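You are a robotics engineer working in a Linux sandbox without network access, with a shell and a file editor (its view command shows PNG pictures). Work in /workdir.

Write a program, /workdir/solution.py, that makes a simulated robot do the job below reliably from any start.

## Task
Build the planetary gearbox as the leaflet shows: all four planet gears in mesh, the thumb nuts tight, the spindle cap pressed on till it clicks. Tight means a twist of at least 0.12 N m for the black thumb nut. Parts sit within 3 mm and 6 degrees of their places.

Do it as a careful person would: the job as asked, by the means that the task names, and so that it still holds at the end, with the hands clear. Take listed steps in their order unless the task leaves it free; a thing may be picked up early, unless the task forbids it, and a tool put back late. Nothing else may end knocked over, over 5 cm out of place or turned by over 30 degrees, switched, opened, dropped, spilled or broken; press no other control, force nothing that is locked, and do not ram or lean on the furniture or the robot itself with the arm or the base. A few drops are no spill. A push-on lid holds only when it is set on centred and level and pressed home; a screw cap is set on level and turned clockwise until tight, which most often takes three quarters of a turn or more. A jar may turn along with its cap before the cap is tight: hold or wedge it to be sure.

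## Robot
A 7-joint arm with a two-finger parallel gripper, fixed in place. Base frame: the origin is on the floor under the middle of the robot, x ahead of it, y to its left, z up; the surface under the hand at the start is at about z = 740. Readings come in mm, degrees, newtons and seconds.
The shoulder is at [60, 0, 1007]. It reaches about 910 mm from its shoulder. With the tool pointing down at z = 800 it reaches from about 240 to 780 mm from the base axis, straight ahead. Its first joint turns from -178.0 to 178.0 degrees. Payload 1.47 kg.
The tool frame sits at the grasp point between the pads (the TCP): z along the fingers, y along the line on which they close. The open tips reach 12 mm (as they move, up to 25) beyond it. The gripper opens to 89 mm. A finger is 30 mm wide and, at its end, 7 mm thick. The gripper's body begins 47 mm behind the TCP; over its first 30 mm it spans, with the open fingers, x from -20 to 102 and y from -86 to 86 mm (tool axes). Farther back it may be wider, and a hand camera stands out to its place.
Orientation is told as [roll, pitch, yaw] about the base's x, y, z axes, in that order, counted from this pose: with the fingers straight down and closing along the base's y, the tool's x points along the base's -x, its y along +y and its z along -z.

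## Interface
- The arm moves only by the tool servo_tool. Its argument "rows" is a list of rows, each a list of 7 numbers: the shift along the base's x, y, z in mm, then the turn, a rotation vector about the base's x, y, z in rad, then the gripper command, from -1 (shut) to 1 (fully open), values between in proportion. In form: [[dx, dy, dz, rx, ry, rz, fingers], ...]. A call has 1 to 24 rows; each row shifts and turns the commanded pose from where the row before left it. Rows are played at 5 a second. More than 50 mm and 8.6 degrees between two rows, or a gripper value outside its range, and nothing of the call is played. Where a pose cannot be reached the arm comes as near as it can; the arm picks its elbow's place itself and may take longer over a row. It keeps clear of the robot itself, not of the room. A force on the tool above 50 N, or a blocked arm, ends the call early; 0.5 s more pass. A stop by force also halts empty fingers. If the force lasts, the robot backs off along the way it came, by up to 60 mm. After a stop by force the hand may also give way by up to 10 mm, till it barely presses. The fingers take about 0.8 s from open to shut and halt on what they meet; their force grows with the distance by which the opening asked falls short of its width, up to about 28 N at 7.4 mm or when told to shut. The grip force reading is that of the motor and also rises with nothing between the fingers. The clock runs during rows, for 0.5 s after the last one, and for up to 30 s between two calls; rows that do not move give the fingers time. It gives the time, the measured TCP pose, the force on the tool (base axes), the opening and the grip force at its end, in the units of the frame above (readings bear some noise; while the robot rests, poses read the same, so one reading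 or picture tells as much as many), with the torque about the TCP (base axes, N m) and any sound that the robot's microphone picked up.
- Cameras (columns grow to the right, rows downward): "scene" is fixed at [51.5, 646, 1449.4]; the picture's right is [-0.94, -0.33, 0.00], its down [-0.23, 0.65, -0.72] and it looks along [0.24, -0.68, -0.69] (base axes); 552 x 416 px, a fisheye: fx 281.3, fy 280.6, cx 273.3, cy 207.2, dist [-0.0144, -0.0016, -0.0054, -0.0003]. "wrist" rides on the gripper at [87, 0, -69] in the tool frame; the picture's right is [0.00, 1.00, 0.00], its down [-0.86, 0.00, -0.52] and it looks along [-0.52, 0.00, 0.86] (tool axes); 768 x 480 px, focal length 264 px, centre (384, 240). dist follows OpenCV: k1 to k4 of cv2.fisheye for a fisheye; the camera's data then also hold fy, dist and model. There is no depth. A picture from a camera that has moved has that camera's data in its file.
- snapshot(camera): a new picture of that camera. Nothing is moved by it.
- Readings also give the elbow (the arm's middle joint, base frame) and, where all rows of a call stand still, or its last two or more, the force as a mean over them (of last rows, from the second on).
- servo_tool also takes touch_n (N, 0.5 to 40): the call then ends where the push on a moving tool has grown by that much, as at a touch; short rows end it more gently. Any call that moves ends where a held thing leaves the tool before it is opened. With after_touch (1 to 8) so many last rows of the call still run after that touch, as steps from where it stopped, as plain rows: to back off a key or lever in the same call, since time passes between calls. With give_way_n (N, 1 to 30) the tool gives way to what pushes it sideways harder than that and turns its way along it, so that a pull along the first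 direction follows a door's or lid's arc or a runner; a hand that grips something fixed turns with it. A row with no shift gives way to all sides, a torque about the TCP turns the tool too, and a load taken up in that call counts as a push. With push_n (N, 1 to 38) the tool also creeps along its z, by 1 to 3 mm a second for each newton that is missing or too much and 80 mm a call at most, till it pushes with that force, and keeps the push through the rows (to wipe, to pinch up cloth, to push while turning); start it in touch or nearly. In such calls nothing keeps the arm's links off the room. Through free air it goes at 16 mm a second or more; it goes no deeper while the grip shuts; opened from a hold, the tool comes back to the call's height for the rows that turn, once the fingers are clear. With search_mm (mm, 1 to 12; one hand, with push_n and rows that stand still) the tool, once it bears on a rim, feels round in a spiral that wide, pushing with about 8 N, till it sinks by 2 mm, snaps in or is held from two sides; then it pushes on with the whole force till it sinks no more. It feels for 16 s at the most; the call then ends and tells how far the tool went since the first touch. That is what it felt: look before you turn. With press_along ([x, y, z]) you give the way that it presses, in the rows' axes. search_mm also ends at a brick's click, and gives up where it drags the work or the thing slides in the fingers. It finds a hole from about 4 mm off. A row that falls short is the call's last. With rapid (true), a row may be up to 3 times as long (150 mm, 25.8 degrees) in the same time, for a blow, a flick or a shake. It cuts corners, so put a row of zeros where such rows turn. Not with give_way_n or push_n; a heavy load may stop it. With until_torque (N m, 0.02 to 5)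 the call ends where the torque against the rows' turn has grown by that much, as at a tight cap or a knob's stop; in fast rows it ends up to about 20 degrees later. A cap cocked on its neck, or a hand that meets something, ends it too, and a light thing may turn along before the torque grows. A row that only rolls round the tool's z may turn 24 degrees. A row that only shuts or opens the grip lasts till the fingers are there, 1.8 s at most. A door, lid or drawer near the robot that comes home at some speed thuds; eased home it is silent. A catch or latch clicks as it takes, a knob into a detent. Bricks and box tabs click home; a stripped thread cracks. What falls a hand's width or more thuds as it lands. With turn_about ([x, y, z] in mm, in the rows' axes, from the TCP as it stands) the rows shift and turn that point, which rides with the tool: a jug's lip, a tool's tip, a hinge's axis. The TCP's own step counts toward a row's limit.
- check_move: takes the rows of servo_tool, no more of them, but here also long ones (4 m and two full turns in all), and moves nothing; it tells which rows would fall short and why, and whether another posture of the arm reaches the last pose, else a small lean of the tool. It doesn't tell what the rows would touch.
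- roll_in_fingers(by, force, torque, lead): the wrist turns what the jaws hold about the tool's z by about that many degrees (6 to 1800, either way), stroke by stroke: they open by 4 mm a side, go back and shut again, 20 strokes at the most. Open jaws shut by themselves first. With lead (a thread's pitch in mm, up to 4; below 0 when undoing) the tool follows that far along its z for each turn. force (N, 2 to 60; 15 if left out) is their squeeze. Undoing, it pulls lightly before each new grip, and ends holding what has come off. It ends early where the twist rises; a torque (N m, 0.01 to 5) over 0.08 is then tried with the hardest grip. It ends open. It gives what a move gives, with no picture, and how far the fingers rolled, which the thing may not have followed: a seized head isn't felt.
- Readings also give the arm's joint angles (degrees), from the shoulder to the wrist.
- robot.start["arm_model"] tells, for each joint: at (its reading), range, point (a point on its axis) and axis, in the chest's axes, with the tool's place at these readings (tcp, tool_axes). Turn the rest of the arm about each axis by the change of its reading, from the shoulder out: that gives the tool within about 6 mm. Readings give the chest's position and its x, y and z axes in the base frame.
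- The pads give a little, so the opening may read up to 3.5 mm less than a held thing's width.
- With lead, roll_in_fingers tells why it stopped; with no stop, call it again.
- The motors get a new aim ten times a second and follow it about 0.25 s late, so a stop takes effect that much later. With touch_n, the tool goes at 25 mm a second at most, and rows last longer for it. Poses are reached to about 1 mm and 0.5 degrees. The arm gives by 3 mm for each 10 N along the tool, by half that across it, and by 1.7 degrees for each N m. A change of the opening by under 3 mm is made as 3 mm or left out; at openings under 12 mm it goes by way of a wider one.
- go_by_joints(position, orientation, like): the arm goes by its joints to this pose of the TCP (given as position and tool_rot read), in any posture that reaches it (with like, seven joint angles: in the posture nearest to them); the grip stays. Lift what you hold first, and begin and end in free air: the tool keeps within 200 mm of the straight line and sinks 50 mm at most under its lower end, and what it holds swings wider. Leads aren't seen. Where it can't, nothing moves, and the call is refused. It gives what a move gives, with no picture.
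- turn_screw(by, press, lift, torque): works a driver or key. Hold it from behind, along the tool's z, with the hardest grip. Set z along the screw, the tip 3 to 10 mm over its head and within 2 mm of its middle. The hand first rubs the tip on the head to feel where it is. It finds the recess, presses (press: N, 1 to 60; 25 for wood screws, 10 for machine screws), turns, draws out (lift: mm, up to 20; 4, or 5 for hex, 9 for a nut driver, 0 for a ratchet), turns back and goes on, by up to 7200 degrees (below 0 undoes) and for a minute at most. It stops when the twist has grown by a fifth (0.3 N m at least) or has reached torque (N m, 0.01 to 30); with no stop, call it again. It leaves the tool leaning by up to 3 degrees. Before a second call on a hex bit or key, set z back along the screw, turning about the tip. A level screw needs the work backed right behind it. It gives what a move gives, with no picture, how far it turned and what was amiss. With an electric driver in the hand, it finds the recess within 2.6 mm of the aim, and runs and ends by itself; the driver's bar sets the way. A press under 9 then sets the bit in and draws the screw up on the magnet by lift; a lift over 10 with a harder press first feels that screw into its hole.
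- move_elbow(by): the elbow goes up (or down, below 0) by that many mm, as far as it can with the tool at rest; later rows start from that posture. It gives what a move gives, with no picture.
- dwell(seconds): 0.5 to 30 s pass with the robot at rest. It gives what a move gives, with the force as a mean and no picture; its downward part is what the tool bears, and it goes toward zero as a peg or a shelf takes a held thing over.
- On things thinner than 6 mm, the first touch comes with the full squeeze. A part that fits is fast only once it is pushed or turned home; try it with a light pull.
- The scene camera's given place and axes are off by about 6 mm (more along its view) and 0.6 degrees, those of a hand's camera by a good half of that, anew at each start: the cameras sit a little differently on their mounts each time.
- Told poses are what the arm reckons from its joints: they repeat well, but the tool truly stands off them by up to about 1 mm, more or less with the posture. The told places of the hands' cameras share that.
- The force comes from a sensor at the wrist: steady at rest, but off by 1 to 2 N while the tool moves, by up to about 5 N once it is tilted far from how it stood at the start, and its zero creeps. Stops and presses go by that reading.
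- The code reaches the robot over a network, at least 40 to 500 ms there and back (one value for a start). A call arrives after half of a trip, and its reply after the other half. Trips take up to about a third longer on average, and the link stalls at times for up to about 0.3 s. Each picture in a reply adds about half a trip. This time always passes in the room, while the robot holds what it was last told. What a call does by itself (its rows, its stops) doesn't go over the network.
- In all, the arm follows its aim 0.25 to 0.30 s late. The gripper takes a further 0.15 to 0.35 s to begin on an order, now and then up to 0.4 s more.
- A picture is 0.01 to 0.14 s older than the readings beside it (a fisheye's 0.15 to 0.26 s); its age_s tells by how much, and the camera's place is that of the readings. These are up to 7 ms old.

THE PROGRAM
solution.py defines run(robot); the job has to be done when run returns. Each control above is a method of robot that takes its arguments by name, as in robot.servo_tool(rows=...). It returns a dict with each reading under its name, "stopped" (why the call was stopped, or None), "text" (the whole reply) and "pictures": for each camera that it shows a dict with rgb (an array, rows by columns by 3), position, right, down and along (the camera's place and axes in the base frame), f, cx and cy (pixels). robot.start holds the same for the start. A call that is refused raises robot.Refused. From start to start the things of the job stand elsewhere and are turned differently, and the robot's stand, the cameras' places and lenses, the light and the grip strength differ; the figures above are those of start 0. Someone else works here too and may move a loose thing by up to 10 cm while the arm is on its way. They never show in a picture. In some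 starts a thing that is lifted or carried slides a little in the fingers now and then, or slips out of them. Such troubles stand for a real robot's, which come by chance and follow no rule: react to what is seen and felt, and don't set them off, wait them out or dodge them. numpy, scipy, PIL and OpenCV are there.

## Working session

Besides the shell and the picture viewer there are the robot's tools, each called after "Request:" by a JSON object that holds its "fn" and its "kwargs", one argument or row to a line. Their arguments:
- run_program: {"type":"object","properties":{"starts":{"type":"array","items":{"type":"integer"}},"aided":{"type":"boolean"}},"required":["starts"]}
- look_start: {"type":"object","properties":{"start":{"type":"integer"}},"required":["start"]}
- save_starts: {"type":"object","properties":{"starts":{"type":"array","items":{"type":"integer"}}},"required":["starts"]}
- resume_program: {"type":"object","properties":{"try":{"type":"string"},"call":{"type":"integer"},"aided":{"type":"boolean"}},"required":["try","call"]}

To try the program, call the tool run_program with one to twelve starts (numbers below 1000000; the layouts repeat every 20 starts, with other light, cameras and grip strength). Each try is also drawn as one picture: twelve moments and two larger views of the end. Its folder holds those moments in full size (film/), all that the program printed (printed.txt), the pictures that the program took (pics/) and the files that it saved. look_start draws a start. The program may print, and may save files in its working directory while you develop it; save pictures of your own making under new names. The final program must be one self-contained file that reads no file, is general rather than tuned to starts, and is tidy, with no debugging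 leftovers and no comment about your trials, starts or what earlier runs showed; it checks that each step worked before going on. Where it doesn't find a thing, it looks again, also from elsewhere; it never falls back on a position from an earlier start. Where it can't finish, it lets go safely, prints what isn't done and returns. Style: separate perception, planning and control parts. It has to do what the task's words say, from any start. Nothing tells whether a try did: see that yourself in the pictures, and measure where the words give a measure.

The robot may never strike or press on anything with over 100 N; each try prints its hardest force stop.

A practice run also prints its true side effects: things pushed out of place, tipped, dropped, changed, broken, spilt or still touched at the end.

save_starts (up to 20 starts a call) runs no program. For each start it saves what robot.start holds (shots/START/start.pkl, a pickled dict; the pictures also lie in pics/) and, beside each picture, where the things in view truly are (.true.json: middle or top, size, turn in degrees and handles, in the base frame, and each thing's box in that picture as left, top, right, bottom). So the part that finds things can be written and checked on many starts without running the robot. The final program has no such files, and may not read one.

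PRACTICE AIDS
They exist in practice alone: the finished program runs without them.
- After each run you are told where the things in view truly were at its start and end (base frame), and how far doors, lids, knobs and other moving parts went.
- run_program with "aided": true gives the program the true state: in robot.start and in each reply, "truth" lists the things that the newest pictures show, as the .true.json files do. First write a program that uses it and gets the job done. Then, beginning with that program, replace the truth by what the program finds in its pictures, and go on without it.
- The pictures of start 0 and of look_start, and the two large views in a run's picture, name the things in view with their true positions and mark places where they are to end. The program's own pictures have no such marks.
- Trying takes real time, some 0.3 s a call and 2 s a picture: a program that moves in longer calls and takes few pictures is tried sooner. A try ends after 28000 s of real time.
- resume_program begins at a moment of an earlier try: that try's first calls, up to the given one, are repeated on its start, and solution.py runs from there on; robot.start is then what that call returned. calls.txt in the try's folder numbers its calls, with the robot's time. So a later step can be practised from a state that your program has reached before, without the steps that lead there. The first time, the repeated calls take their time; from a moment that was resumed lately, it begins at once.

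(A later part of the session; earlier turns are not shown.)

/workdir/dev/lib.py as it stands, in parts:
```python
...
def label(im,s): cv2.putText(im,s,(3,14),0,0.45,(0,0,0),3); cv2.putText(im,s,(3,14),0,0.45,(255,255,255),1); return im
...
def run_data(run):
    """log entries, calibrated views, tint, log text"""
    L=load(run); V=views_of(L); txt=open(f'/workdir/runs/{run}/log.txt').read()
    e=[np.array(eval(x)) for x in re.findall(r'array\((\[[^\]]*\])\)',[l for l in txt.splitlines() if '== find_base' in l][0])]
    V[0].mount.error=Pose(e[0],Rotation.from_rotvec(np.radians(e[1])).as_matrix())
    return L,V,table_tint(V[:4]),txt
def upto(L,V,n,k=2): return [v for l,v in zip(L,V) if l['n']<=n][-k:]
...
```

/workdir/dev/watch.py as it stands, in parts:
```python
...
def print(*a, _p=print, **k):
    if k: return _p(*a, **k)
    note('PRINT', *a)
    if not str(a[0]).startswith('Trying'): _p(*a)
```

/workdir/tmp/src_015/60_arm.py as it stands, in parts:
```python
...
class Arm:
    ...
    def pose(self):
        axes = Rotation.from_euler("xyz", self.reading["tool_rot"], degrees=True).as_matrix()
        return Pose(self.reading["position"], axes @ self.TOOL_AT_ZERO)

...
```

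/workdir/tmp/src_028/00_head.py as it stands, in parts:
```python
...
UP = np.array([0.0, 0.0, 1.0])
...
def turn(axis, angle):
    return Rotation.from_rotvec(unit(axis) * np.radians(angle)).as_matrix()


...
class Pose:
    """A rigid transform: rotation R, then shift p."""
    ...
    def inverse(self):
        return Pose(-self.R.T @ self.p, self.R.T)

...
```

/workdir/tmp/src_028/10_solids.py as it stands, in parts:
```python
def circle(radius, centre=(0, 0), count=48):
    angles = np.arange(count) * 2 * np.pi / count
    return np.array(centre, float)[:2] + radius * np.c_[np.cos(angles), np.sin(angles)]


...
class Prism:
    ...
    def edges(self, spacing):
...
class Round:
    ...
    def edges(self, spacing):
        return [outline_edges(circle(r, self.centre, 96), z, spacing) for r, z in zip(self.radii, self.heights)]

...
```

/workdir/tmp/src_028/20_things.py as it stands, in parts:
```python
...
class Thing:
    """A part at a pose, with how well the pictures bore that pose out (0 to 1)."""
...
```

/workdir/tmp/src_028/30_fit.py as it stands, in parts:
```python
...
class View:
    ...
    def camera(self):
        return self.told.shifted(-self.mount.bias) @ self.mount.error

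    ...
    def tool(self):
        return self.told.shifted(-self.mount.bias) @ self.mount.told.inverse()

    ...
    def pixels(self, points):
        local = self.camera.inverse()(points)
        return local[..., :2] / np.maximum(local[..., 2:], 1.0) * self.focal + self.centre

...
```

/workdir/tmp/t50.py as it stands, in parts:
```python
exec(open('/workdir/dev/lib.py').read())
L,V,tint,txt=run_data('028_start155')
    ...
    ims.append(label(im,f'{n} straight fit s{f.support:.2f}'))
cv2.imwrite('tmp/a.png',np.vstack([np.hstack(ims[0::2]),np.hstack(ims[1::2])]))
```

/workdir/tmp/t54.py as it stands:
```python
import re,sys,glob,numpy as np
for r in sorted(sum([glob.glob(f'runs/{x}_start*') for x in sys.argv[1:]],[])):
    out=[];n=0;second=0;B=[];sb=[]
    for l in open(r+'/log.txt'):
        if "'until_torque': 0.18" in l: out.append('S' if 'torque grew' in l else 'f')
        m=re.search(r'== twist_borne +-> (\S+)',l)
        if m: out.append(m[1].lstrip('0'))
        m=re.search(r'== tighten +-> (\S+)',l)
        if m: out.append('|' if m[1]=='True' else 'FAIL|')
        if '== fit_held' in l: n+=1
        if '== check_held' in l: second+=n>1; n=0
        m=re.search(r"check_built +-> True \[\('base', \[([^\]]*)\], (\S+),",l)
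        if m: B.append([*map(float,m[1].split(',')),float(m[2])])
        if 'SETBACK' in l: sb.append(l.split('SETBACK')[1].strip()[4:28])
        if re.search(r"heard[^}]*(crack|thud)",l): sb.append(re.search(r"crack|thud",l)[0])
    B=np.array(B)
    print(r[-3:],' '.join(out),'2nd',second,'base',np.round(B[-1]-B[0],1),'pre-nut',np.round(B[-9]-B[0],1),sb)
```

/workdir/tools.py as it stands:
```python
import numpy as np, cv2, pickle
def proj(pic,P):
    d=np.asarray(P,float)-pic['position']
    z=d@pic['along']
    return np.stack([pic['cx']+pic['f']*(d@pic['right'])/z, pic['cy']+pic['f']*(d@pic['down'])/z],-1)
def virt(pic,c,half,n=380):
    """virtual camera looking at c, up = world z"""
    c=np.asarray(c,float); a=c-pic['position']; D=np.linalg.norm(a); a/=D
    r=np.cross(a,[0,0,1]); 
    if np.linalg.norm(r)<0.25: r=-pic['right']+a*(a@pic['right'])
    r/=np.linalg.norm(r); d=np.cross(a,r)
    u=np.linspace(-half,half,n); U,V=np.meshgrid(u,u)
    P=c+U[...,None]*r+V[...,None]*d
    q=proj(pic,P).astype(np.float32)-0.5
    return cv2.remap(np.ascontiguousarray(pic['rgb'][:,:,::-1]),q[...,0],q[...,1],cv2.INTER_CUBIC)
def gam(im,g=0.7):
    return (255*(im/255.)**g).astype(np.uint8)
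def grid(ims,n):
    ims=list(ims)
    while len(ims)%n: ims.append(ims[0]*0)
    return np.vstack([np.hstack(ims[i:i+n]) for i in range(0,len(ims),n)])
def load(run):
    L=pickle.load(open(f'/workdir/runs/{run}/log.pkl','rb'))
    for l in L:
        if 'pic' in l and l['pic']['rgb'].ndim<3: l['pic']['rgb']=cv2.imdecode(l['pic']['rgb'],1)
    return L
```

Request:
{"fn": "run_program", "kwargs": {
  "starts": [165,166,167,168,169,170,171,172,173,174,175,176]
}}

```text
start 165: the program ran to its end; ended at 1111 s after 580 calls; force stops 0; side effects: none; picture: runs/032_start165/film.png
truly, at the start (base frame, mm): gearbox base middle [403.0, 269.0, 778.0], turned -15.0 degrees; thrust bearing middle [221.0, 314.0, 759.0], turned -40.0 degrees; planet carrier middle [286.0, 367.0, 761.0], turned 157.0 degrees; ring gear middle [140.0, 526.0, 768.0], turned -74.0 degrees; sun gear middle [172.0, 357.0, 770.0], turned -40.0 degrees; planet gear middle [75.0, 436.0, 760.0], turned -40.0 degrees; planet gear middle [123.0, 396.0, 760.0], turned -40.0 degrees; planet gear middle [579.0, 64.0, 760.0], turned -66.0 degrees; planet gear middle [642.0, 29.0, 760.0], turned -103.0 degrees; top bracket middle [667.0, 108.0, 753.0], turned -34.0 degrees; gearbox crank middle [591.0, 167.0, 765.0], turned -75.0 degrees; black thumb nut middle [459.0, 61.0, 756.0], turned 12.0 degrees; black thumb nut middle [515.0, 26.0, 756.0], turned -52.0 degrees; black thumb nut middle [571.0, 15.0, 756.0], turned -34.0 degrees; spindle cap middle [623.0, -20.0, 756.0], turned -34.0 degrees; gear board middle [199.0, 436.0, 750.0], turned -40.0 degrees
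truly, at the end (base frame, mm): gearbox base middle [403.0, 268.0, 778.0], turned -15.0 degrees; planet carrier middle [404.0, 268.0, 769.0], turned 163.0 degrees; ring gear middle [409.0, 262.0, 769.0], turned -135.0 degrees; planet gear middle [427.0, 261.0, 774.0], turned -146.0 degrees; planet gear middle [380.0, 275.0, 774.0], turned -146.0 degrees; planet gear middle [410.0, 291.0, 774.0], turned 3.0 degrees; planet gear middle [397.0, 245.0, 774.0], turned -25.0 degrees; top bracket middle [407.0, 281.0, 793.0], turned -15.0 degrees; gearbox crank middle [416.0, 265.0, 813.0], turned -15.0 degrees; black thumb nut middle [418.0, 320.0, 803.0], turned -13.0 degrees; black thumb nut middle [351.0, 254.0, 803.0], turned -76.0 degrees; black thumb nut middle [441.0, 230.0, 803.0], turned -69.0 degrees; spindle cap middle [403.0, 268.0, 813.0], turned -23.0 degrees; gearbox leaflet middle [616.0, 456.0, 873.0], turned -39.0 degrees; cover board middle [594.0, 99.0, 744.0], turned -34.0 degrees; gear board middle [199.0, 436.0, 750.0], turned -40.0 degrees
The gearbox is built.

start 166: the program ran to its end; ended at 925 s after 493 calls; force stops 0; side effects: none; picture: runs/032_start166/film.png
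truly, at the start (base frame, mm): gearbox base middle [504.0, 303.0, 778.0], turned -79.0 degrees; thrust bearing middle [338.0, 359.0, 759.0], turned -41.0 degrees; planet carrier middle [434.0, 459.0, 761.0], turned -157.0 degrees; ring gear middle [320.0, 570.0, 768.0], turned -53.0 degrees; sun gear middle [291.0, 404.0, 770.0], turned -41.0 degrees; planet gear middle [195.0, 484.0, 760.0], turned -41.0 degrees; planet gear middle [235.0, 433.0, 760.0], turned 130.0 degrees; planet gear middle [564.0, 87.0, 751.0], turned 104.0 degrees; planet gear middle [631.0, 115.0, 760.0], turned 140.0 degrees; top bracket middle [768.0, 137.0, 753.0], turned -43.0 degrees; gearbox crank middle [700.0, 255.0, 765.0], turned -133.0 degrees; black thumb nut middle [587.0, 160.0, 756.0], turned -85.0 degrees; black thumb nut middle [718.0, 74.0, 756.0], turned 37.0 degrees; black thumb nut middle [660.0, 60.0, 756.0], turned -43.0 degrees; spindle cap middle [705.0, 18.0, 756.0], turned -43.0 degrees; gear board middle [319.0, 482.0, 750.0], turned -41.0 degrees
truly, at the end (base frame, mm): gearbox base middle [504.0, 303.0, 778.0], turned -79.0 degrees; planet carrier middle [504.0, 303.0, 769.0], turned -169.0 degrees; ring gear middle [512.0, 304.0, 769.0], turned -79.0 degrees; planet gear middle [509.0, 279.0, 774.0], turned -3.0 degrees; planet gear middle [481.0, 298.0, 774.0], turned 86.0 degrees; planet gear middle [528.0, 307.0, 774.0], turned 116.0 degrees; planet gear middle [500.0, 326.0, 774.0], turned -124.0 degrees; top bracket middle [496.0, 313.0, 793.0], turned 41.0 degrees; gearbox crank middle [506.0, 290.0, 813.0], turned -81.0 degrees; black thumb nut middle [557.0, 313.0, 803.0], turned -128.0 degrees; black thumb nut middle [486.0, 252.0, 803.0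], turned -5.0 degrees; black thumb nut middle [469.0, 344.0, 803.0], turned -65.0 degrees; spindle cap middle [504.0, 303.0, 813.0], turned 43.0 degrees; gearbox leaflet middle [766.0, 460.0, 873.0], turned -36.0 degrees; cover board middle [695.0, 139.0, 744.0], turned -43.0 degrees; gear board middle [319.0, 482.0, 750.0], turned -41.0 degrees
The gearbox is built.

start 167: the program ran to its end; ended at 1115 s after 585 calls; force stops 0; side effects: none; picture: runs/032_start167/film.png
truly, at the start (base frame, mm): gearbox base middle [406.0, -99.0, 778.0], turned 84.0 degrees; thrust bearing middle [342.0, 50.0, 759.0], turned -86.0 degrees; planet carrier middle [483.0, 24.0, 760.0], turned 76.0 degrees; ring gear middle [519.0, 262.0, 766.0], turned -162.0 degrees; sun gear middle [320.0, 104.0, 770.0], turned -67.0 degrees; planet gear middle [347.0, 280.0, 757.0], turned 82.0 degrees; planet gear middle [313.0, 159.0, 760.0], turned -116.0 degrees; planet gear middle [298.0, -224.0, 752.0], turned 96.0 degrees; planet gear middle [355.0, -276.0, 760.0], turned 151.0 degrees; top bracket middle [489.0, -381.0, 753.0], turned -90.0 degrees; gearbox crank middle [485.0, -257.0, 765.0], turned 121.0 degrees; black thumb nut middle [414.0, -209.0, 756.0], turned -127.0 degrees; black thumb nut middle [323.0, -420.0, 751.0], turned -41.0 degrees; black thumb nut middle [362.0, -365.0, 756.0], turned 85.0 degrees; spindle cap middle [391.0, -422.0, 756.0], turned -27.0 degrees; cover board middle [440.0, -327.0, 744.0], turned -90.0 degrees
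truly, at the end (base frame, mm): gearbox base middle [405.0, -100.0, 778.0], turned 84.0 degrees; planet carrier middle [406.0, -100.0, 769.0], turned -6.0 degrees; ring gear middle [409.0, -108.0, 769.0], turned -156.0 degrees; planet gear middle [382.0, -98.0, 774.0], turned 39.0 degrees; planet gear middle [408.0, -77.0, 774.0], turned 129.0 degrees; planet gear middle [403.0, -124.0, 774.0], turned 161.0 degrees; planet gear middle [430.0, -103.0, 774.0], turned -171.0 degrees; top bracket middle [413.0, -90.0, 793.0], turned -36.0 degrees; gearbox crank middle [407.0, -87.0, 813.0], turned 85.0 degrees; black thumb nut middle [352.0, -95.0, 803.0], turned -171.0 degrees; black thumb nut middle [437.0, -57.0, 803.0], turned -88.0 degrees; black thumb nut middle [428.0, -150.0, 803.0], turned 54.0 degrees; spindle cap middle [405.0, -100.0, 813.0], turned -52.0 degrees; cover board middle [440.0, -327.0, 744.0], turned -90.0 degrees; gearbox leaflet middle [710.0, -83.0, 873.0], turned -87.0 degrees; gear board middle [415.0, 151.0, 750.0], turned -86.0 degrees
The gearbox is built.

start 168: the program ran to its end; ended at 968 s after 526 calls; force stops 0; side effects: none; picture: runs/032_start168/film.png
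truly, at the start (base frame, mm): gearbox base middle [441.0, -41.0, 778.0], turned 85.0 degrees; thrust bearing middle [328.0, 111.0, 759.0], turned -94.0 degrees; planet carrier middle [464.0, 171.0, 761.0], turned 76.0 degrees; ring gear middle [444.0, 319.0, 768.0], turned -21.0 degrees; sun gear middle [335.0, 176.0, 770.0], turned -94.0 degrees; planet gear middle [343.0, 300.0, 760.0], turned -94.0 degrees; planet gear middle [338.0, 239.0, 760.0], turned -94.0 degrees; planet gear middle [386.0, -155.0, 757.0], turned 167.0 degrees; planet gear middle [336.0, -176.0, 760.0], turned -86.0 degrees; top bracket middle [478.0, -345.0, 753.0], turned -90.0 degrees; gearbox crank middle [513.0, -230.0, 765.0], turned 46.0 degrees; black thumb nut middle [436.0, -166.0, 756.0], turned -128.0 degrees; black thumb nut middle [307.0, -223.0, 752.0], turned 90.0 degrees; black thumb nut middle [388.0, -342.0, 756.0], turned 163.0 degrees; spindle cap middle [348.0, -380.0, 756.0], turned -90.0 degrees; cover board middle [430.0, -290.0, 744.0], turned -90.0 degrees
truly, at the end (base frame, mm): gearbox base middle [441.0, -42.0, 778.0], turned 85.0 degrees; planet carrier middle [441.0, -42.0, 769.0], turned 84.0 degrees; ring gear middle [446.0, -35.0, 769.0], turned -35.0 degrees; planet gear middle [439.0, -66.0, 774.0], turned 133.0 degrees; planet gear middle [417.0, -40.0, 774.0], turned -138.0 degrees; planet gear middle [465.0, -45.0, 774.0], turned -167.0 degrees; top bracket middle [449.0, -31.0, 793.0], turned -35.0 degrees; gearbox crank middle [442.0, -30.0, 813.0], turned 85.0 degrees; black thumb nut middle [387.0, -38.0, 803.0], turned -170.0 degrees; black thumb nut middle [472.0, 2.0, 803.0], turned -50.0 degrees; black thumb nut middle [464.0, -91.0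, 803.0], turned 135.0 degrees; spindle cap middle [441.0, -42.0, 813.0], turned -115.0 degrees; gearbox leaflet middle [705.0, -107.0, 873.0], turned -94.0 degrees; gear board middle [415.0, 200.0, 750.0], turned -95.0 degrees; cover board middle [430.0, -290.0, 744.0], turned -90.0 degrees
The gearbox is built.

start 169: the program ran to its end; ended at 1102 s after 583 calls; force stops 0; side effects: none; picture: runs/032_start169/film.png
truly, at the start (base frame, mm): gearbox base middle [324.0, -365.0, 778.0], turned -54.0 degrees; thrust bearing middle [323.0, -164.0, 759.0], turned -139.0 degrees; planet carrier middle [388.0, -193.0, 761.0], turned -145.0 degrees; ring gear middle [549.0, -148.0, 768.0], turned -58.0 degrees; sun gear middle [374.0, -123.0, 770.0], turned -139.0 degrees; planet gear middle [500.0, -18.0, 757.0], turned -108.0 degrees; planet gear middle [406.0, -41.0, 757.0], turned -155.0 degrees; planet gear middle [197.0, -466.0, 760.0], turned -46.0 degrees; planet gear middle [76.0, -435.0, 760.0], turned -136.0 degrees; top bracket middle [100.0, -593.0, 753.0], turned -136.0 degrees; gearbox crank middle [175.0, -528.0, 765.0], turned 33.0 degrees; black thumb nut middle [117.0, -409.0, 756.0], turned 42.0 degrees; black thumb nut middle [-3.0, -576.0, 756.0], turned -114.0 degrees; black thumb nut middle [29.0, -479.0, 756.0], turned -136.0 degrees; spindle cap middle [-15.0, -522.0, 756.0], turned -136.0 degrees; cover board middle [106.0, -519.0, 744.0], turned -136.0 degrees
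truly, at the end (base frame, mm): gearbox base middle [323.0, -366.0, 778.0], turned -54.0 degrees; planet carrier middle [323.0, -366.0, 769.0], turned -144.0 degrees; ring gear middle [330.0, -361.0, 769.0], turned -54.0 degrees; planet gear middle [342.0, -352.0, 774.0], turned -99.0 degrees; planet gear middle [337.0, -386.0, 774.0], turned 143.0 degrees; planet gear middle [309.0, -347.0, 774.0], turned -40.0 degrees; planet gear middle [304.0, -380.0, 774.0], turned -158.0 degrees; top bracket middle [334.0, -358.0, 793.0], turned -54.0 degrees; gearbox crank middle [330.0, -377.0, 813.0], turned -54.0 degrees; black thumb nut middle [366.0, -334.0, 803.0], turned 14.0 degrees; black thumb nut middle [329.0, -420.0, 803.0], turned -130.0 degrees; black thumb nut middle [273.0, -344.0, 803.0], turned -157.0 degrees; spindle cap middle [323.0, -366.0, 813.0], turned -100.0 degrees; gearbox leaflet middle [514.0, -503.0, 873.0], turned -122.0 degrees; gear board middle [447.0, -163.0, 750.0], turned -139.0 degrees; cover board middle [106.0, -519.0, 744.0], turned -136.0 degrees
The gearbox is built.

start 170: the program ran to its end; ended at 892 s after 521 calls; force stops 0; side effects: none; picture: runs/032_start170/film.png
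truly, at the start (base frame, mm): gearbox base middle [549.0, 305.0, 778.0], turned -38.0 degrees; thrust bearing middle [328.0, 384.0, 759.0], turned -48.0 degrees; planet carrier middle [448.0, 448.0, 760.0], turned -66.0 degrees; ring gear middle [293.0, 629.0, 768.0], turned 102.0 degrees; sun gear middle [331.0, 306.0, 761.0], turned 80.0 degrees; planet gear middle [193.0, 504.0, 760.0], turned -4.0 degrees; planet gear middle [213.0, 557.0, 760.0], turned 58.0 degrees; planet gear middle [612.0, 134.0, 760.0], turned -175.0 degrees; planet gear middle [558.0, 62.0, 752.0], turned -52.0 degrees; top bracket middle [759.0, 130.0, 753.0], turned -45.0 degrees; gearbox crank middle [652.0, 200.0, 765.0], turned -111.0 degrees; black thumb nut middle [581.0, 189.0, 756.0], turned -147.0 degrees; black thumb nut middle [709.0, -33.0, 749.0], turned -156.0 degrees; black thumb nut middle [648.0, 57.0, 756.0], turned -45.0 degrees; spindle cap middle [719.0, 35.0, 756.0], turned -49.0 degrees
truly, at the end (base frame, mm): gearbox base middle [550.0, 304.0, 778.0], turned -38.0 degrees; planet carrier middle [550.0, 305.0, 769.0], turned -125.0 degrees; ring gear middle [541.0, 305.0, 769.0], turned 83.0 degrees; planet gear middle [564.0, 324.0, 774.0], turned -24.0 degrees; planet gear middle [530.0, 319.0, 774.0], turned -52.0 degrees; planet gear middle [569.0, 290.0, 774.0], turned 125.0 degrees; planet gear middle [535.0, 285.0, 774.0], turned 157.0 degrees; top bracket middle [558.0, 315.0, 793.0], turned -38.0 degrees; gearbox crank middle [560.0, 297.0, 813.0], turned -37.0 degrees; black thumb nut middle [582.0, 347.0, 803.0], turned 165.0 degrees; black thumb nut middle [570.0, 255.0, 803.0], turned 174.0 degrees; black thumb nut middle [496.0, 312.0,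 803.0], turned -78.0 degrees; spindle cap middle [550.0, 304.0, 813.0], turned -69.0 degrees; gearbox leaflet middle [755.0, 441.0, 873.0], turned -42.0 degrees; cover board middle [686.0, 134.0, 744.0], turned -45.0 degrees; gear board middle [323.0, 508.0, 750.0], turned -48.0 degrees
The gearbox is built.

start 171: the program ran to its end; ended at 1167 s after 595 calls; force stops 0; side effects: none; picture: runs/032_start171/film.png
truly, at the start (base frame, mm): gearbox base middle [509.0, 338.0, 778.0], turned 137.0 degrees; thrust bearing middle [326.0, 356.0, 759.0], turned -50.0 degrees; planet carrier middle [364.0, 438.0, 761.0], turned 134.0 degrees; ring gear middle [323.0, 550.0, 768.0], turned -50.0 degrees; sun gear middle [285.0, 407.0, 770.0], turned -50.0 degrees; planet gear middle [190.0, 541.0, 757.0], turned 55.0 degrees; planet gear middle [240.0, 432.0, 760.0], turned 92.0 degrees; planet gear middle [546.0, 182.0, 757.0], turned 29.0 degrees; planet gear middle [588.0, 69.0, 756.0], turned 92.0 degrees; top bracket middle [764.0, 132.0, 753.0], turned -45.0 degrees; gearbox crank middle [683.0, 237.0, 765.0], turned -45.0 degrees; black thumb nut middle [630.0, 29.0, 749.0], turned 25.0 degrees; black thumb nut middle [646.0, 151.0, 756.0], turned -45.0 degrees; gear board middle [325.0, 480.0, 750.0], turned -50.0 degrees
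truly, at the end (base frame, mm): gearbox base middle [509.0, 334.0, 778.0], turned 139.0 degrees; planet carrier middle [509.0, 334.0, 769.0], turned 49.0 degrees; ring gear middle [517.0, 332.0, 769.0], turned -101.0 degrees; planet gear middle [493.0, 316.0, 774.0], turned 36.0 degrees; planet gear middle [527.0, 318.0, 774.0], turned 6.0 degrees; planet gear middle [525.0, 352.0, 774.0], turned 63.0 degrees; planet gear middle [491.0, 350.0, 774.0], turned 63.0 degrees; top bracket middle [505.0, 346.0, 793.0], turned 18.0 degrees; gearbox crank middle [499.0, 342.0, 813.0], turned 138.0 degrees; black thumb nut middle [492.0, 385.0, 803.0], turned 59.0 degrees; black thumb nut middle [473.0, 293.0, 803.0], turned -98.0 degrees; black thumb nut middle [562.0, 323.0, 803.0], turned 126.0 degrees; spindle cap middle [509.0, 334.0, 813.0], turned -177.0 degrees; gearbox leaflet middle [680.0, 494.0, 873.0], turned -50.0 degrees; gear board middle [325.0, 480.0, 750.0], turned -50.0 degrees; cover board middle [691.0, 137.0, 744.0], turned -45.0 degrees
The gearbox is built.

start 172: the program ran to its end; ended at 855 s after 480 calls; force stops 0; side effects: none; picture: runs/032_start172/film.png
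truly, at the start (base frame, mm): gearbox base middle [456.0, 15.0, 778.0], turned -116.0 degrees; thrust bearing middle [358.0, 167.0, 759.0], turned -87.0 degrees; planet carrier middle [493.0, 168.0, 761.0], turned 23.0 degrees; ring gear middle [443.0, 341.0, 768.0], turned -78.0 degrees; sun gear middle [344.0, 382.0, 770.0], turned -87.0 degrees; planet gear middle [546.0, 360.0, 757.0], turned 92.0 degrees; planet gear middle [337.0, 225.0, 760.0], turned -64.0 degrees; planet gear middle [340.0, -131.0, 760.0], turned -87.0 degrees; planet gear middle [358.0, -206.0, 760.0], turned 171.0 degrees; top bracket middle [479.0, -276.0, 753.0], turned -87.0 degrees; gearbox crank middle [475.0, -158.0, 765.0], turned 92.0 degrees; black thumb nut middle [307.0, -192.0, 751.0], turned -55.0 degrees; black thumb nut middle [403.0, -183.0, 756.0], turned -87.0 degrees; black thumb nut middle [347.0, -256.0, 756.0], turned -87.0 degrees; spindle cap middle [391.0, -301.0, 756.0], turned -141.0 degrees; gear board middle [433.0, 266.0, 750.0], turned -87.0 degrees
truly, at the end (base frame, mm): gearbox base middle [456.0, 15.0, 778.0], turned -116.0 degrees; planet carrier middle [456.0, 15.0, 769.0], turned -26.0 degrees; ring gear middle [464.0, 11.0, 769.0], turned -116.0 degrees; planet gear middle [446.0, -7.0, 774.0], turned 108.0 degrees; planet gear middle [467.0, 36.0, 774.0], turned -41.0 degrees; planet gear middle [478.0, 4.0, 774.0], turned -99.0 degrees; planet gear middle [435.0, 25.0, 774.0], turned 168.0 degrees; top bracket middle [455.0, 28.0, 793.0], turned 4.0 degrees; gearbox crank middle [451.0, 3.0, 813.0], turned -116.0 degrees; black thumb nut middle [411.0, -15.0, 803.0], turned -81.0 degrees; black thumb nut middle [505.0, -9.0, 803.0],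 turned -118.0 degrees; black thumb nut middle [453.0, 69.0, 803.0], turned -96.0 degrees; spindle cap middle [456.0, 15.0, 813.0], turned -44.0 degrees; gearbox leaflet middle [704.0, 104.0, 873.0], turned -98.0 degrees; cover board middle [427.0, -224.0, 744.0], turned -87.0 degrees; gear board middle [433.0, 266.0, 750.0], turned -87.0 degrees
The gearbox is built.

start 173: the program ran to its end; ended at 922 s after 533 calls; force stops 0; side effects: none; picture: runs/032_start173/film.png
truly, at the start (base frame, mm): gearbox base middle [503.0, 229.0, 778.0], turned -34.0 degrees; thrust bearing middle [291.0, 252.0, 759.0], turned -47.0 degrees; planet carrier middle [362.0, 289.0, 761.0], turned 178.0 degrees; ring gear middle [304.0, 534.0, 766.0], turned -21.0 degrees; sun gear middle [248.0, 301.0, 770.0], turned -47.0 degrees; planet gear middle [115.0, 401.0, 757.0], turned 88.0 degrees; planet gear middle [203.0, 346.0, 760.0], turned -47.0 degrees; planet gear middle [561.0, -21.0, 760.0], turned -131.0 degrees; planet gear middle [725.0, -124.0, 756.0], turned 87.0 degrees; top bracket middle [735.0, 12.0, 753.0], turned -41.0 degrees; gearbox crank middle [631.0, 40.0, 765.0], turned -142.0 degrees; black thumb nut middle [556.0, 65.0, 756.0], turned -123.0 degrees; black thumb nut middle [588.0, 156.0, 747.0], turned -12.0 degrees; black thumb nut middle [669.0, -58.0, 756.0], turned 17.0 degrees; spindle cap middle [676.0, -110.0, 756.0], turned -41.0 degrees; gear board middle [284.0, 376.0, 750.0], turned -47.0 degrees
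truly, at the end (base frame, mm): gearbox base middle [504.0, 228.0, 778.0], turned -34.0 degrees; planet carrier middle [503.0, 228.0, 769.0], turned 145.0 degrees; ring gear middle [508.0, 234.0, 769.0], turned -34.0 degrees; planet gear middle [490.0, 208.0, 774.0], turned 72.0 degrees; planet gear middle [484.0, 241.0, 774.0], turned -138.0 degrees; planet gear middle [517.0, 247.0, 774.0], turned -79.0 degrees; planet gear middle [523.0, 214.0, 774.0], turned 73.0 degrees; top bracket middle [511.0, 239.0, 793.0], turned -34.0 degrees; gearbox crank middle [514.0, 220.0, 813.0], turned -34.0 degrees; black thumb nut middle [450.0, 231.0, 803.0], turned -164.0 degrees; black thumb nut middle [534.0, 272.0, 803.0], turned -20.0 degrees; black thumb nut middle [527.0, 179.0, 803.0], turned -15.0 degrees; spindle cap middle [504.0, 228.0, 813.0], turned -44.0 degrees; gearbox leaflet middle [685.0, 358.0, 873.0], turned -49.0 degrees; gear board middle [284.0, 376.0, 750.0], turned -47.0 degrees; cover board middle [661.0, 11.0, 744.0], turned -41.0 degrees
The gearbox is built.

start 174: the program ran to its end; ended at 952 s after 566 calls; force stops 0; side effects: none; picture: runs/032_start174/film.png
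truly, at the start (base frame, mm): gearbox base middle [400.0, 273.0, 778.0], turned -35.0 degrees; thrust bearing middle [209.0, 329.0, 759.0], turned -48.0 degrees; planet carrier middle [279.0, 370.0, 761.0], turned 7.0 degrees; ring gear middle [227.0, 574.0, 768.0], turned -44.0 degrees; sun gear middle [134.0, 390.0, 770.0], turned -73.0 degrees; planet gear middle [115.0, 510.0, 760.0], turned 2.0 degrees; planet gear middle [99.0, 423.0, 760.0], turned 59.0 degrees; planet gear middle [432.0, 76.0, 756.0], turned -110.0 degrees; planet gear middle [488.0, 43.0, 760.0], turned 179.0 degrees; top bracket middle [653.0, 95.0, 753.0], turned -45.0 degrees; gearbox crank middle [571.0, 200.0, 765.0], turned -45.0 degrees; black thumb nut middle [501.0, 209.0, 749.0], turned 142.0 degrees; black thumb nut middle [523.0, 84.0, 756.0], turned -21.0 degrees; black thumb nut middle [599.0, 23.0, 756.0], turned 101.0 degrees; spindle cap middle [585.0, -23.0, 756.0], turned -45.0 degrees; cover board middle [580.0, 99.0, 744.0], turned -45.0 degrees
truly, at the end (base frame, mm): gearbox base middle [401.0, 273.0, 778.0], turned -35.0 degrees; planet carrier middle [401.0, 273.0, 769.0], turned -36.0 degrees; ring gear middle [404.0, 265.0, 769.0], turned -155.0 degrees; planet gear middle [387.0, 253.0, 774.0], turned -18.0 degrees; planet gear middle [381.0, 287.0, 774.0], turned -48.0 degrees; planet gear middle [420.0, 259.0, 774.0], turned -139.0 degrees; planet gear middle [415.0, 292.0, 774.0], turned -139.0 degrees; top bracket middle [408.0, 284.0, 793.0], turned -35.0 degrees; gearbox crank middle [411.0, 266.0, 813.0], turned -35.0 degrees; black thumb nut middle [424.0, 224.0, 803.0], turned 78.0 degrees; black thumb nut middle [432.0, 317.0, 803.0], turned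 -55.0 degrees; black thumb nut middle [347.0, 277.0, 803.0], turned 97.0 degrees; spindle cap middle [401.0, 273.0, 813.0], turned -62.0 degrees; gearbox leaflet middle [587.0, 467.0, 873.0], turned -37.0 degrees; cover board middle [580.0, 99.0, 744.0], turned -45.0 degrees; gear board middle [205.0, 453.0, 750.0], turned -48.0 degrees
The gearbox is built.

start 175: the program ran to its end; ended at 984 s after 524 calls; force stops 0; side effects: none; picture: runs/032_start175/film.png
truly, at the start (base frame, mm): gearbox base middle [369.0, 257.0, 778.0], turned -2.0 degrees; thrust bearing middle [235.0, 337.0, 759.0], turned -44.0 degrees; planet carrier middle [279.0, 446.0, 761.0], turned 166.0 degrees; ring gear middle [123.0, 547.0, 768.0], turned 53.0 degrees; sun gear middle [71.0, 378.0, 752.0], turned -24.0 degrees; planet gear middle [176.0, 333.0, 756.0], turned 136.0 degrees; planet gear middle [232.0, 508.0, 760.0], turned -112.0 degrees; planet gear middle [434.0, 74.0, 756.0], turned 62.0 degrees; planet gear middle [568.0, -61.0, 756.0], turned -132.0 degrees; top bracket middle [653.0, 95.0, 753.0], turned -45.0 degrees; gearbox crank middle [585.0, 201.0, 765.0], turned 141.0 degrees; black thumb nut middle [650.0, -18.0, 751.0], turned 40.0 degrees; black thumb nut middle [535.0, 113.0, 756.0], turned -45.0 degrees; black thumb nut middle [542.0, 43.0, 756.0], turned -27.0 degrees; spindle cap middle [585.0, -23.0, 756.0], turned -45.0 degrees; gear board middle [223.0, 460.0, 750.0], turned -44.0 degrees
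truly, at the end (base frame, mm): gearbox base middle [369.0, 257.0, 778.0], turned -1.0 degrees; planet carrier middle [370.0, 257.0, 769.0], turned 90.0 degrees; ring gear middle [370.0, 265.0, 769.0], turned -1.0 degrees; planet gear middle [346.0, 257.0, 774.0], turned 74.0 degrees; planet gear middle [394.0, 256.0, 774.0], turned 163.0 degrees; planet gear middle [370.0, 281.0, 774.0], turned 133.0 degrees; planet gear middle [369.0, 233.0, 774.0], turned -45.0 degrees; top bracket middle [370.0, 270.0, 793.0], turned -2.0 degrees; gearbox crank middle [382.0, 256.0, 813.0], turned -1.0 degrees; black thumb nut middle [415.0, 228.0, 803.0], turned 37.0 degrees; black thumb nut middle [371.0, 310.0, 803.0], turned -78.0 degrees; black thumb nut middle [322.0, 231.0, 803.0], turned -43.0 degrees; spindle cap middle [369.0, 257.0, 813.0], turned -33.0 degrees; gearbox leaflet middle [623.0, 408.0, 873.0], turned -44.0 degrees; gear board middle [222.0, 460.0, 750.0], turned -44.0 degrees; cover board middle [580.0, 99.0, 744.0], turned -45.0 degrees
The gearbox is built.

start 176: the program ran to its end; ended at 987 s after 486 calls; force stops 0; side effects: none; picture: runs/032_start176/film.png
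truly, at the start (base frame, mm): gearbox base middle [523.0, 373.0, 778.0], turned 130.0 degrees; thrust bearing middle [311.0, 395.0, 759.0], turned -46.0 degrees; planet carrier middle [368.0, 481.0, 761.0], turned 147.0 degrees; ring gear middle [321.0, 677.0, 765.0], turned -42.0 degrees; sun gear middle [268.0, 443.0, 770.0], turned -46.0 degrees; planet gear middle [132.0, 548.0, 751.0], turned 114.0 degrees; planet gear middle [264.0, 595.0, 760.0], turned 20.0 degrees; planet gear middle [533.0, 136.0, 760.0], turned 62.0 degrees; planet gear middle [634.0, 139.0, 760.0], turned 155.0 degrees; top bracket middle [724.0, 165.0, 753.0], turned -45.0 degrees; gearbox crank middle [651.0, 225.0, 765.0], turned 62.0 degrees; black thumb nut middle [655.0, 34.0, 756.0], turned -18.0 degrees; black thumb nut middle [607.0, 297.0, 756.0], turned 4.0 degrees; black thumb nut middle [612.0, 92.0, 756.0], turned -45.0 degrees; spindle cap middle [692.0, 80.0, 756.0], turned 61.0 degrees; cover board middle [651.0, 170.0, 744.0], turned -45.0 degrees
truly, at the end (base frame, mm): gearbox base middle [523.0, 373.0, 778.0], turned 130.0 degrees; planet carrier middle [523.0, 373.0, 769.0], turned 131.0 degrees; ring gear middle [531.0, 370.0, 769.0], turned -110.0 degrees; planet gear middle [538.0, 356.0, 774.0], turned -5.0 degrees; planet gear middle [505.0, 358.0, 774.0], turned -6.0 degrees; planet gear middle [541.0, 389.0, 774.0], turned 83.0 degrees; planet gear middle [507.0, 392.0, 774.0], turned -127.0 degrees; top bracket middle [521.0, 387.0, 793.0], turned 10.0 degrees; gearbox crank middle [515.0, 383.0, 813.0], turned 129.0 degrees; black thumb nut middle [514.0, 426.0, 803.0], turned -53.0 degrees; black thumb nut middle [481.0, 339.0, 803.0], turned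 -18.0 degrees; black thumb nut middle [574.0, 354.0, 803.0], turned -78.0 degrees; spindle cap middle [523.0, 373.0, 813.0], turned 12.0 degrees; gearbox leaflet middle [651.0, 534.0, 873.0], turned -50.0 degrees; cover board middle [651.0, 170.0, 744.0], turned -45.0 degrees; gear board middle [303.0, 519.0, 750.0], turned -46.0 degrees
The gearbox is built.
```

```bash
cd /workdir; python tmp/t54.py 032; grep -E "== (choose|check_built|lower|twist_borne|tighten)|SETBACK" runs/032_start171/log.txt | sed -E "s/\('carrier.*//; s/-> \(<.*//; s/cpu.*//; s/ +/ /g" | awk '{printf "%s\n", $0}' | cut -c1-100 | sed -n '14,100p'
```

```text
165 .16 S | .17 S | .15 S | 2nd 0 base [ 0.4 -0.2 -0.6] pre-nut [0.8 0.1 0. ] ['crank tipped in the fing', 'crank tipped in the fing']
166 .19 S | .22 S | .22 S | 2nd 0 base [ 1.5 -0.5 -0.2] pre-nut [ 0.7 -0.3  0. ] ['fingers did not get roun']
167 .03 .19 S | .03 .18 S | .02 .17 S | 2nd 0 base [ 0.6 -0.1  0.1] pre-nut [ 0.7  0.  -0.1] ['ring is no longer where ', 'planet slipped out of th', 'planet slipped out of th']
168 .27 S | .28 S | .25 S | 2nd 0 base [ 1.  -1.   0.2] pre-nut [ 0.8 -0.2  0. ] []
169 .19 f S | .15 S | .18 f S | 2nd 0 base [-1.6 -0.3 -0.1] pre-nut [-0.1  0.2  0. ] ['planet slipped out of th', 'cap slipped out of the f']
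170 .25 S | .22 S | .03 .22 S | 2nd 0 base [0.1 0.6 0.1] pre-nut [0.  0.5 0. ] []
171 .17 S | .03 .17 S | .16 S | 2nd 4 base [-0.2 -3.   1.1] pre-nut [-0.6 -2.9  1.3] ['ring did not go down ont', 'sun is no longer where i']
172 .26 S | .22 S | .21 S | 2nd 0 base [ 0.7 -1.9  0.2] pre-nut [ 0.3 -0.4  0. ] []
173 .16 S | .16 S | .03 .17 S | 2nd 1 base [ 0.1 -0.1  0.2] pre-nut [0.2 0.7 0. ] []
174 .18 S | .04 .18 S | .03 .03 .17 S | 2nd 0 base [ 0.3 -0.3  0.3] pre-nut [-0.1  0.2 -0.2] ['nut slipped out of the f']
175 .19 S | .15 S | .20 S | 2nd 0 base [0.1 0.  0. ] pre-nut [0.2 0.1 0. ] []
176 .22 S | .22 S | .24 S | 2nd 0 base [ 0.1  1.  -0.4] pre-nut [ 0.4  0.4 -0.1] []
[247s #133] == lower -> 53.12 
[250s #135] == lower -> 53.23 
[253s #137] == lower -> 53.43 
[256s #139] == lower -> 53.75 
[259s #141] == lower -> 53.00 
[262s #143] == lower -> 53.67 
[266s #145] == lower -> 53.10 
[272s #150] == check_built -> True [('base', [511.3, 337.7], 136.0, 0.77), 
[279s #152] == lower -> 55.70 
[282s #154] == lower -> 55.59 
[286s #156] == lower -> 55.49 
[289s #158] == lower -> 55.39 
[292s #160] == lower -> 55.79 
[295s #162] == lower -> 55.59 
[299s #164] == lower -> 42.59 
[302s #166] == lower -> 42.72 
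[306s #168] == lower -> 42.50 
[309s #170] == lower -> 42.61 
[312s #172] == lower -> 42.19 
[315s #174] == lower -> 42.60 
[318s #176] == lower -> 42.07 
[321s #178] == lower -> 42.72 
[341s #181] !! SETBACK the ring did not go down onto its seat
[359s #192] == choose (ring) 
[376s #201] == check_built -> True [('base', [507.5, 333.3], 138.7, 0.77), 
[383s #203] == lower -> -0.29 
[387s #206] == check_built -> True [('base', [507.4, 333.6], 138.7, 0.77), 
[387s #206] == choose (sun) 
[391s #208] !! SETBACK the sun is no longer where it was
[398s #214] == choose (sun) 
[418s #223] == check_built -> True [('base', [507.4, 333.7], 138.7, 0.77), 
[425s #225] == lower -> -0.38 
[428s #228] == check_built -> True [('base', [507.5, 333.5], 138.7, 0.77), 
[428s #228] == choose (planet) 
[448s #238] == check_built -> True [('base', [507.2, 335.1], 138.6, 0.77), 
[454s #240] == lower -> 0.18 
[457s #243] == check_built -> True [('base', [506.9, 335.2], 138.7, 0.77), 
[457s #243] == choose (planet) 
[476s #252] == check_built -> True [('base', [507.3, 333.2], 138.7, 0.77), 
[482s #254] == lower -> -0.57 
[485s #257] == check_built -> True [('base', [507.4, 333.5], 138.6, 0.77), 
[485s #257] == choose (planet) 
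[509s #267] == check_built -> True [('base', [507.9, 334.4], 138.6, 0.77), 
[514s #269] == lower -> -0.10 
[518s #272] == check_built -> True [('base', [508.1, 334.3], 138.7, 0.77), 
[518s #272] == choose (planet) 
[544s #283] == check_built -> True [('base', [507.9, 334.2], 138.7, 0.77), 
[549s #285] == lower -> 0.64 
[552s #288] == check_built -> True [('base', [507.9, 334.4], 138.7, 0.77), 
[552s #288] == choose (bracket) 
[571s #298] == check_built -> True [('base', [507.8, 334.2], 138.7, 0.77), 
[576s #300] == lower -> -0.31 
[580s #303] == check_built -> True [('base', [508.2, 334.5], 138.7, 0.77), 
[580s #303] == choose (nut) 
[597s #312] == check_built -> True [('base', [509.5, 334.9], 138.6, 0.77), 
[601s #314] == lower -> 4.86 
[719s #367] == twist_borne -> 0.17 
[726s #372] == tighten -> True 
[729s #374] == choose (nut) 
[754s #385] == check_built -> True [('base', [508.2, 334.2], 138.8, 0.77), 
[758s #387] == lower -> 5.47 
[866s #440] == twist_borne -> 0.03 
[906s #466] == twist_borne -> 0.17 
[913s #471] == tighten -> True 
[916s #473] == choose (nut) 
[950s #485] == check_built -> True [('base', [509.7, 333.1], 138.7, 0.77), 
[953s #487] == lower -> 5.53 
[1068s #540] == twist_borne -> 0.16 
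[1074s #545] == tighten -> True 
[1085s #551] == check_built -> True [('base', [508.5, 333.5], 138.5, 0.77), 
[1085s #551] == choose (crank) 
[1104s #561] == check_built -> True [('base', [509.3, 332.8], 138.5, 0.77), 
[1108s #563] == lower -> 8.38 
[1111s #565] == lower -> 6.18 
[1115s #567] == lower -> -0.22 
[1122s #573] == check_built -> True [('base', [509.4, 333.1], 138.5, 0.77), 
[1122s #573] == choose (cap) 
[1146s #584] == check_built -> True [('base', [508.2, 334.1], 138.5, 0.77), 
[1150s #586] == lower -> 2.42 
```

```bash
cd /workdir && grep -E "== find_base" runs/032_start171/log.txt | cut -c1-300; sed -n '/choose (ring)/,/choose (sun)/p' runs/032_start171/log.txt | grep -E "== (choose|check_built|check_held|lower|seen)|SETBACK|search_mm|touch_n.: (6|13)" | sed -E "s/\('carrier.*//; s/ q \[[^]]*\]//; s/cpu.*//; s/ +/ /g; s/'stopped in row.*//" | cut -c1-230 | grep -v "lower -> 5[35]\.[1-9]"; python - <<'E'
import re,glob,numpy as np
for r in sorted(glob.glob('runs/03[12]_start*')):
    l=[l for l in open(r+'/log.txt') if '== find_base' in l][0]
    B=np.array([[*map(float,m.split(','))] for m in re.findall(r"check_built +-> True \[\('base', \[([^\]]*)\]",open(r+'/log.txt').read())])
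    print(r[-3:],np.round(B[-16:].std(0),1),end='; ')
E
```

```text
[42s #22] == find_base ()  (<base p[509.05 337.76 740.  ] yaw137.5 tilt0.0 s0.77>, array([ 1.11, -2.19,  5.02]), array([-0.39,  0.05,  0.15])) cpu5.4
[192s #107] == choose (ring) -> (<ring p[316.28 544.92 750.04] yaw70.3 tilt0.2 s0.80>, <grip w17 c0.6 lean0 p[-55. -31.8 39.2]>, True) 
[200s #110] == seen ring [ 0. -0.4 -0.8] [-0. 0. -0.1] s0.82
[211s #117] == check_held -> True p[63.3 -0.2 39.1] axis[0. 0.2] yaw30.4 s0.10 
[223s #122] == check_held -> True p[63.6 0. 39.1] axis[0.2 0.2] yaw29.9 s0.10 
[223s #122] == check_built -> True [('base', [511.4, 337.5], 136.0, 0.77), 
[230s #124] servo_tool {'touch_n': 6, 'n': 22, 'd': [-0.0, -0.0, -60.4]} -> [467.0, 292.3, 842.8] [0.0, 0.2, -134.2] F [-0.2, -0.1, 0.4] T [0.0, 0.04, -0.01] w 14.1 27.3 {
[237s #129] == check_held -> True p[63.6 -0.3 39.1] axis[-0.2 -0.1] yaw30.5 s0.09 
[237s #129] == check_built -> True [('base', [511.2, 337.4], 135.9, 0.77), 
[244s #131] servo_tool {'touch_n': 6, 'n': 22, 'd': [-0.0, 0.0, -60.4]} -> [468.5, 292.1, 842.9] [0.1, -0.3, -133.7] F [0.1, 0.0, 0.1] T [0.01, 0.0, -0.02] w 14.1 26.6 {
[247s #133] servo_tool {'touch_n': 13, 'n': 24, 'd': [0.0, 0.0, -47.1]} -> [467.7, 291.1, 842.6] [0.1, -0.3, -133.6] F [-0.8, -0.2, 0.5] T [0.06, -0.03, -0.01] w 14.1 26.9 {
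[259s #141] == lower -> 53.00 
[272s #150] == check_held -> True p[63.6 -0.1 38.9] axis[-0.3 -0. ] yaw30.1 s0.09 
[272s #150] == check_built -> True [('base', [511.3, 337.7], 136.0, 0.77), 
[279s #152] servo_tool {'touch_n': 6, 'n': 22, 'd': [-0.0, -0.0, -60.4]} -> [468.6, 291.1, 844.9] [0.0, -0.3, -133.7] F [-0.4, -0.2, 0.3] T [0.04, -0.02, -0.01] w 14.1 26.3 {
[282s #154] servo_tool {'touch_n': 13, 'n': 24, 'd': [0.0, 0.0, -47.4]} -> [467.8, 292.2, 844.9] [0.0, -0.4, -133.7] F [-0.4, -0.1, 0.2] T [-0.01, 0.01, -0.01] w 14.1 26.8 {
[299s #164] == lower -> 42.59 
[302s #166] servo_tool {'touch_n': 13, 'n': 24, 'd': [0.0, 0.0, -46.2]} -> [467.0, 293.5, 831.7] [-0.5, -0.1, -133.6] F [-2.3, 1.8, 0.8] T [0.15, 0.06, 0.02] w 14.1 26.7 {
[302s #166] == lower -> 42.72 
[306s #168] == lower -> 42.50 
[309s #170] == lower -> 42.61 
[312s #172] == lower -> 42.19 
[315s #174] == lower -> 42.60 
[318s #176] == lower -> 42.07 
[321s #178] == lower -> 42.72 
[338s #179] servo_tool {'push_n': 10, 'search_mm': 3, 'press_along': [0, 0, -1], 'n': 3, 'd': [0.0, 0.0, 0.0]} -> [460.8, 294.4, 827.4] [1.6, -0.6, -132.9] F [-0.8, 1.43, 6.92] T [0.03, -0.11, -0.02] w 14.1 26.5 {'the tool went si
[341s #181] !! SETBACK the ring did not go down onto its seat
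[359s #192] == choose (ring) -> (<ring p[322.05 433.03 755.94] yaw28.6 tilt8.0 s0.78>, <grip w17 c1.5 lean0 p[ 0. 54.5 53.2]>, True) 
[363s #194] == seen ring [-0.4 -0.8 -1.1] [0.2 0. 0. ] s0.80
[370s #199] == check_held -> True p[-0.2 54.9 52.5] axis[-0. -0.6] yaw0.1 s0.80 
[376s #201] == check_held -> True p[-0.1 54.9 52.5] axis[-0.1 -0.5] yaw0.1 s0.77 
[376s #201] == check_built -> True [('base', [507.5, 333.3], 138.7, 0.77), 
[383s #203] servo_tool {'touch_n': 6, 'n': 22, 'd': [0.0, 0.0, -60.4]} -> [490.3, 385.3, 802.8] [-0.6, -0.1, -161.5] F [-0.7, -0.3, -0.4] T [0.07, -0.11, -0.01] w 16.7 27.1 {
[383s #203] == lower -> -0.29 
[387s #206] == check_built -> True [('base', [507.4, 333.6], 138.7, 0.77), 
[387s #206] == seen ring [-0. 0. -0.7] [-0.1 0.2 -0.1] s0.79
[387s #206] == choose (sun) -> (<sun p[285.18 406.77 749.07] yaw10.4 tilt0.2 s0.76>, <grip w18 c0.0 lean0 p[ 0. 0. 45.7]>, True) 
147 [0.5 0.7]; 148 [0.5 1.1]; 155 [0.7 0.6]; 156 [0.7 0.7]; 157 [0.6 0.5]; 158 [0.6 0.4]; 159 [0.6 0.4]; 160 [0.8 0.5]; 161 [0.8 0.6]; 162 [0.7 0.5]; 163 [0.5 0.5]; 164 [0.9 0.8]; 165 [0.6 0.6]; 166 [0.6 0.4]; 167 [0.5 0.8]; 168 [0.4 1.1]; 169 [0.6 0.7]; 170 [0.8 0.6]; 171 [0.8 0.7]; 172 [0.7 0.8]; 173 [0.7 0.8]; 174 [0.6 0.4]; 175 [0.6 0.4]; 176 [0.8 0.7]; 
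```

```bash
cd /workdir && cat > tmp/t55.py <<'E'
exec(open('/workdir/dev/lib.py').read())
L,V,tint,txt=run_data('032_start171')
ims=[]
for n in (110,115,117,120):
    v=upto(L,V,n,1)[0]; im=np.ascontiguousarray(gam(v.rgb[:,:,::-1].copy()))
    if n>110:
        t=Thing('ring',v.tool@Pose([63.3,-0.2,39.1],turn(UP,30.4)@turn([1,0,0],180)))
        P=t.pose(list(t.shape.edges(t.pose.inverse()(v.camera.p)))[0])
        for u in v.pixels(P)[::2]:
            if 0<u[0]<768 and 0<u[1]<480: cv2.circle(im,tuple(u.astype(int)),1,(255,255,0),-1)
    ims.append(label(cv2.resize(im,(576,360)),str(n)))
cv2.imwrite('tmp/a.png',np.vstack([np.hstack(ims[:2]),np.hstack(ims[2:])]))
E
python tmp/t55.py; sed -n '/choose (ring)/,/check_held/p' runs/032_start171/log.txt | head -14 | sed -E "s/ q \[[^]]*\]//; s/cpu.*//; s/ +/ /g" | cut -c1-220; grep -h -A12 "choose (ring)" runs/0{24,25,28,31,32}_start*/log.txt | grep "== check_held" | awk '{print $6, $NF=="" ? "" : $(NF-1)}' | sed 's/\..* / /' | sort | uniq -c | sort -k2 | awk '{printf "%s %s %s; ",$1,$2,$3}' | cut -c1-900
```

```text
[192s #107] == choose (ring) -> (<ring p[316.28 544.92 750.04] yaw70.3 tilt0.2 s0.80>, <grip w17 c0.6 lean0 p[-55. -31.8 39.2]>, True) 
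[199s #108] servo_tool {'n': 24, 'd': [-181.6, 144.5, -15.0]} -> [327.7, 482.2, 850.0] [-0.1, -0.3, -79.6] F [-0.1, 0.1, -0.2] T [0.0, -0.02, -0.02] w 26.2 0.1 
[200s #109] servo_tool {'n': 2, 'd': [0.0, 0.0, 0.0]} -> [327.7, 482.2, 849.9] [-0.1, -0.3, -79.7] F [-0.09, -0.05, -0.29] T [0.0, -0.01, -0.03] w 26.2 0.0 
[200s #110] snap 47
[200s #110] == seen ring [ 0. -0.4 -0.8] [-0. 0. -0.1] s0.82
[202s #111] servo_tool {'n': 3, 'd': [0.1, 0.2, -36.7]} -> [326.9, 482.8, 813.4] [0.1, -0.1, -79.7] F [-0.1, 0.3, -0.1] T [-0.03, -0.01, -0.02] w 26.2 0.0 
[204s #112] servo_tool {'touch_n': 5, 'n': 6, 'd': [0.0, -0.1, -25.0]} -> [327.3, 482.7, 788.9] [0.2, -0.1, -79.7] F [-0.3, 0.1, -0.5] T [-0.02, -0.05, -0.01] w 26.2 0.1 
[206s #113] servo_tool {'n': 2, 'd': [0.0, 0.0, 0.0]} -> [327.3, 482.6, 788.7] [0.2, -0.1, -79.7] F [-0.18, 0.06, -0.47] T [-0.01, -0.03, -0.01] w 14.8 26.7 
[207s #114] servo_tool {'n': 4, 'd': [0.0, 0.0, 40.8]} -> [327.2, 482.8, 829.5] [0.1, -0.1, -79.6] F [-0.2, 0.0, -0.8] T [0.0, 0.0, -0.02] w 14.8 26.7 
[207s #115] snap 48
[207s #115] == fit_held -> (<ring p[63.49 -0.3 39.15] yaw143.8 tilt179.7 s0.06>, True) 
[211s #116] servo_tool {'n': 9, 'd': [0.0, 0.0, 140.0]} -> [327.3, 482.0, 969.2] [0.1, -0.1, -79.7] F [0.2, 0.0, -0.8] T [0.01, 0.05, -0.01] w 14.8 27.0 
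[211s #117] snap 49
[211s #117] == fit_held -> (<ring p[63.32 -0.23 39.08] yaw-46.3 tilt179.8 s0.10>, True) 
2 True s0.68; 1 True s0.71; 3 True s0.72; 4 True s0.73; 12 True s0.74; 12 True s0.75; 14 True s0.76; 12 True s0.77; 5 True s0.78; 1 True s0.79; 1 True s0.80; 
```

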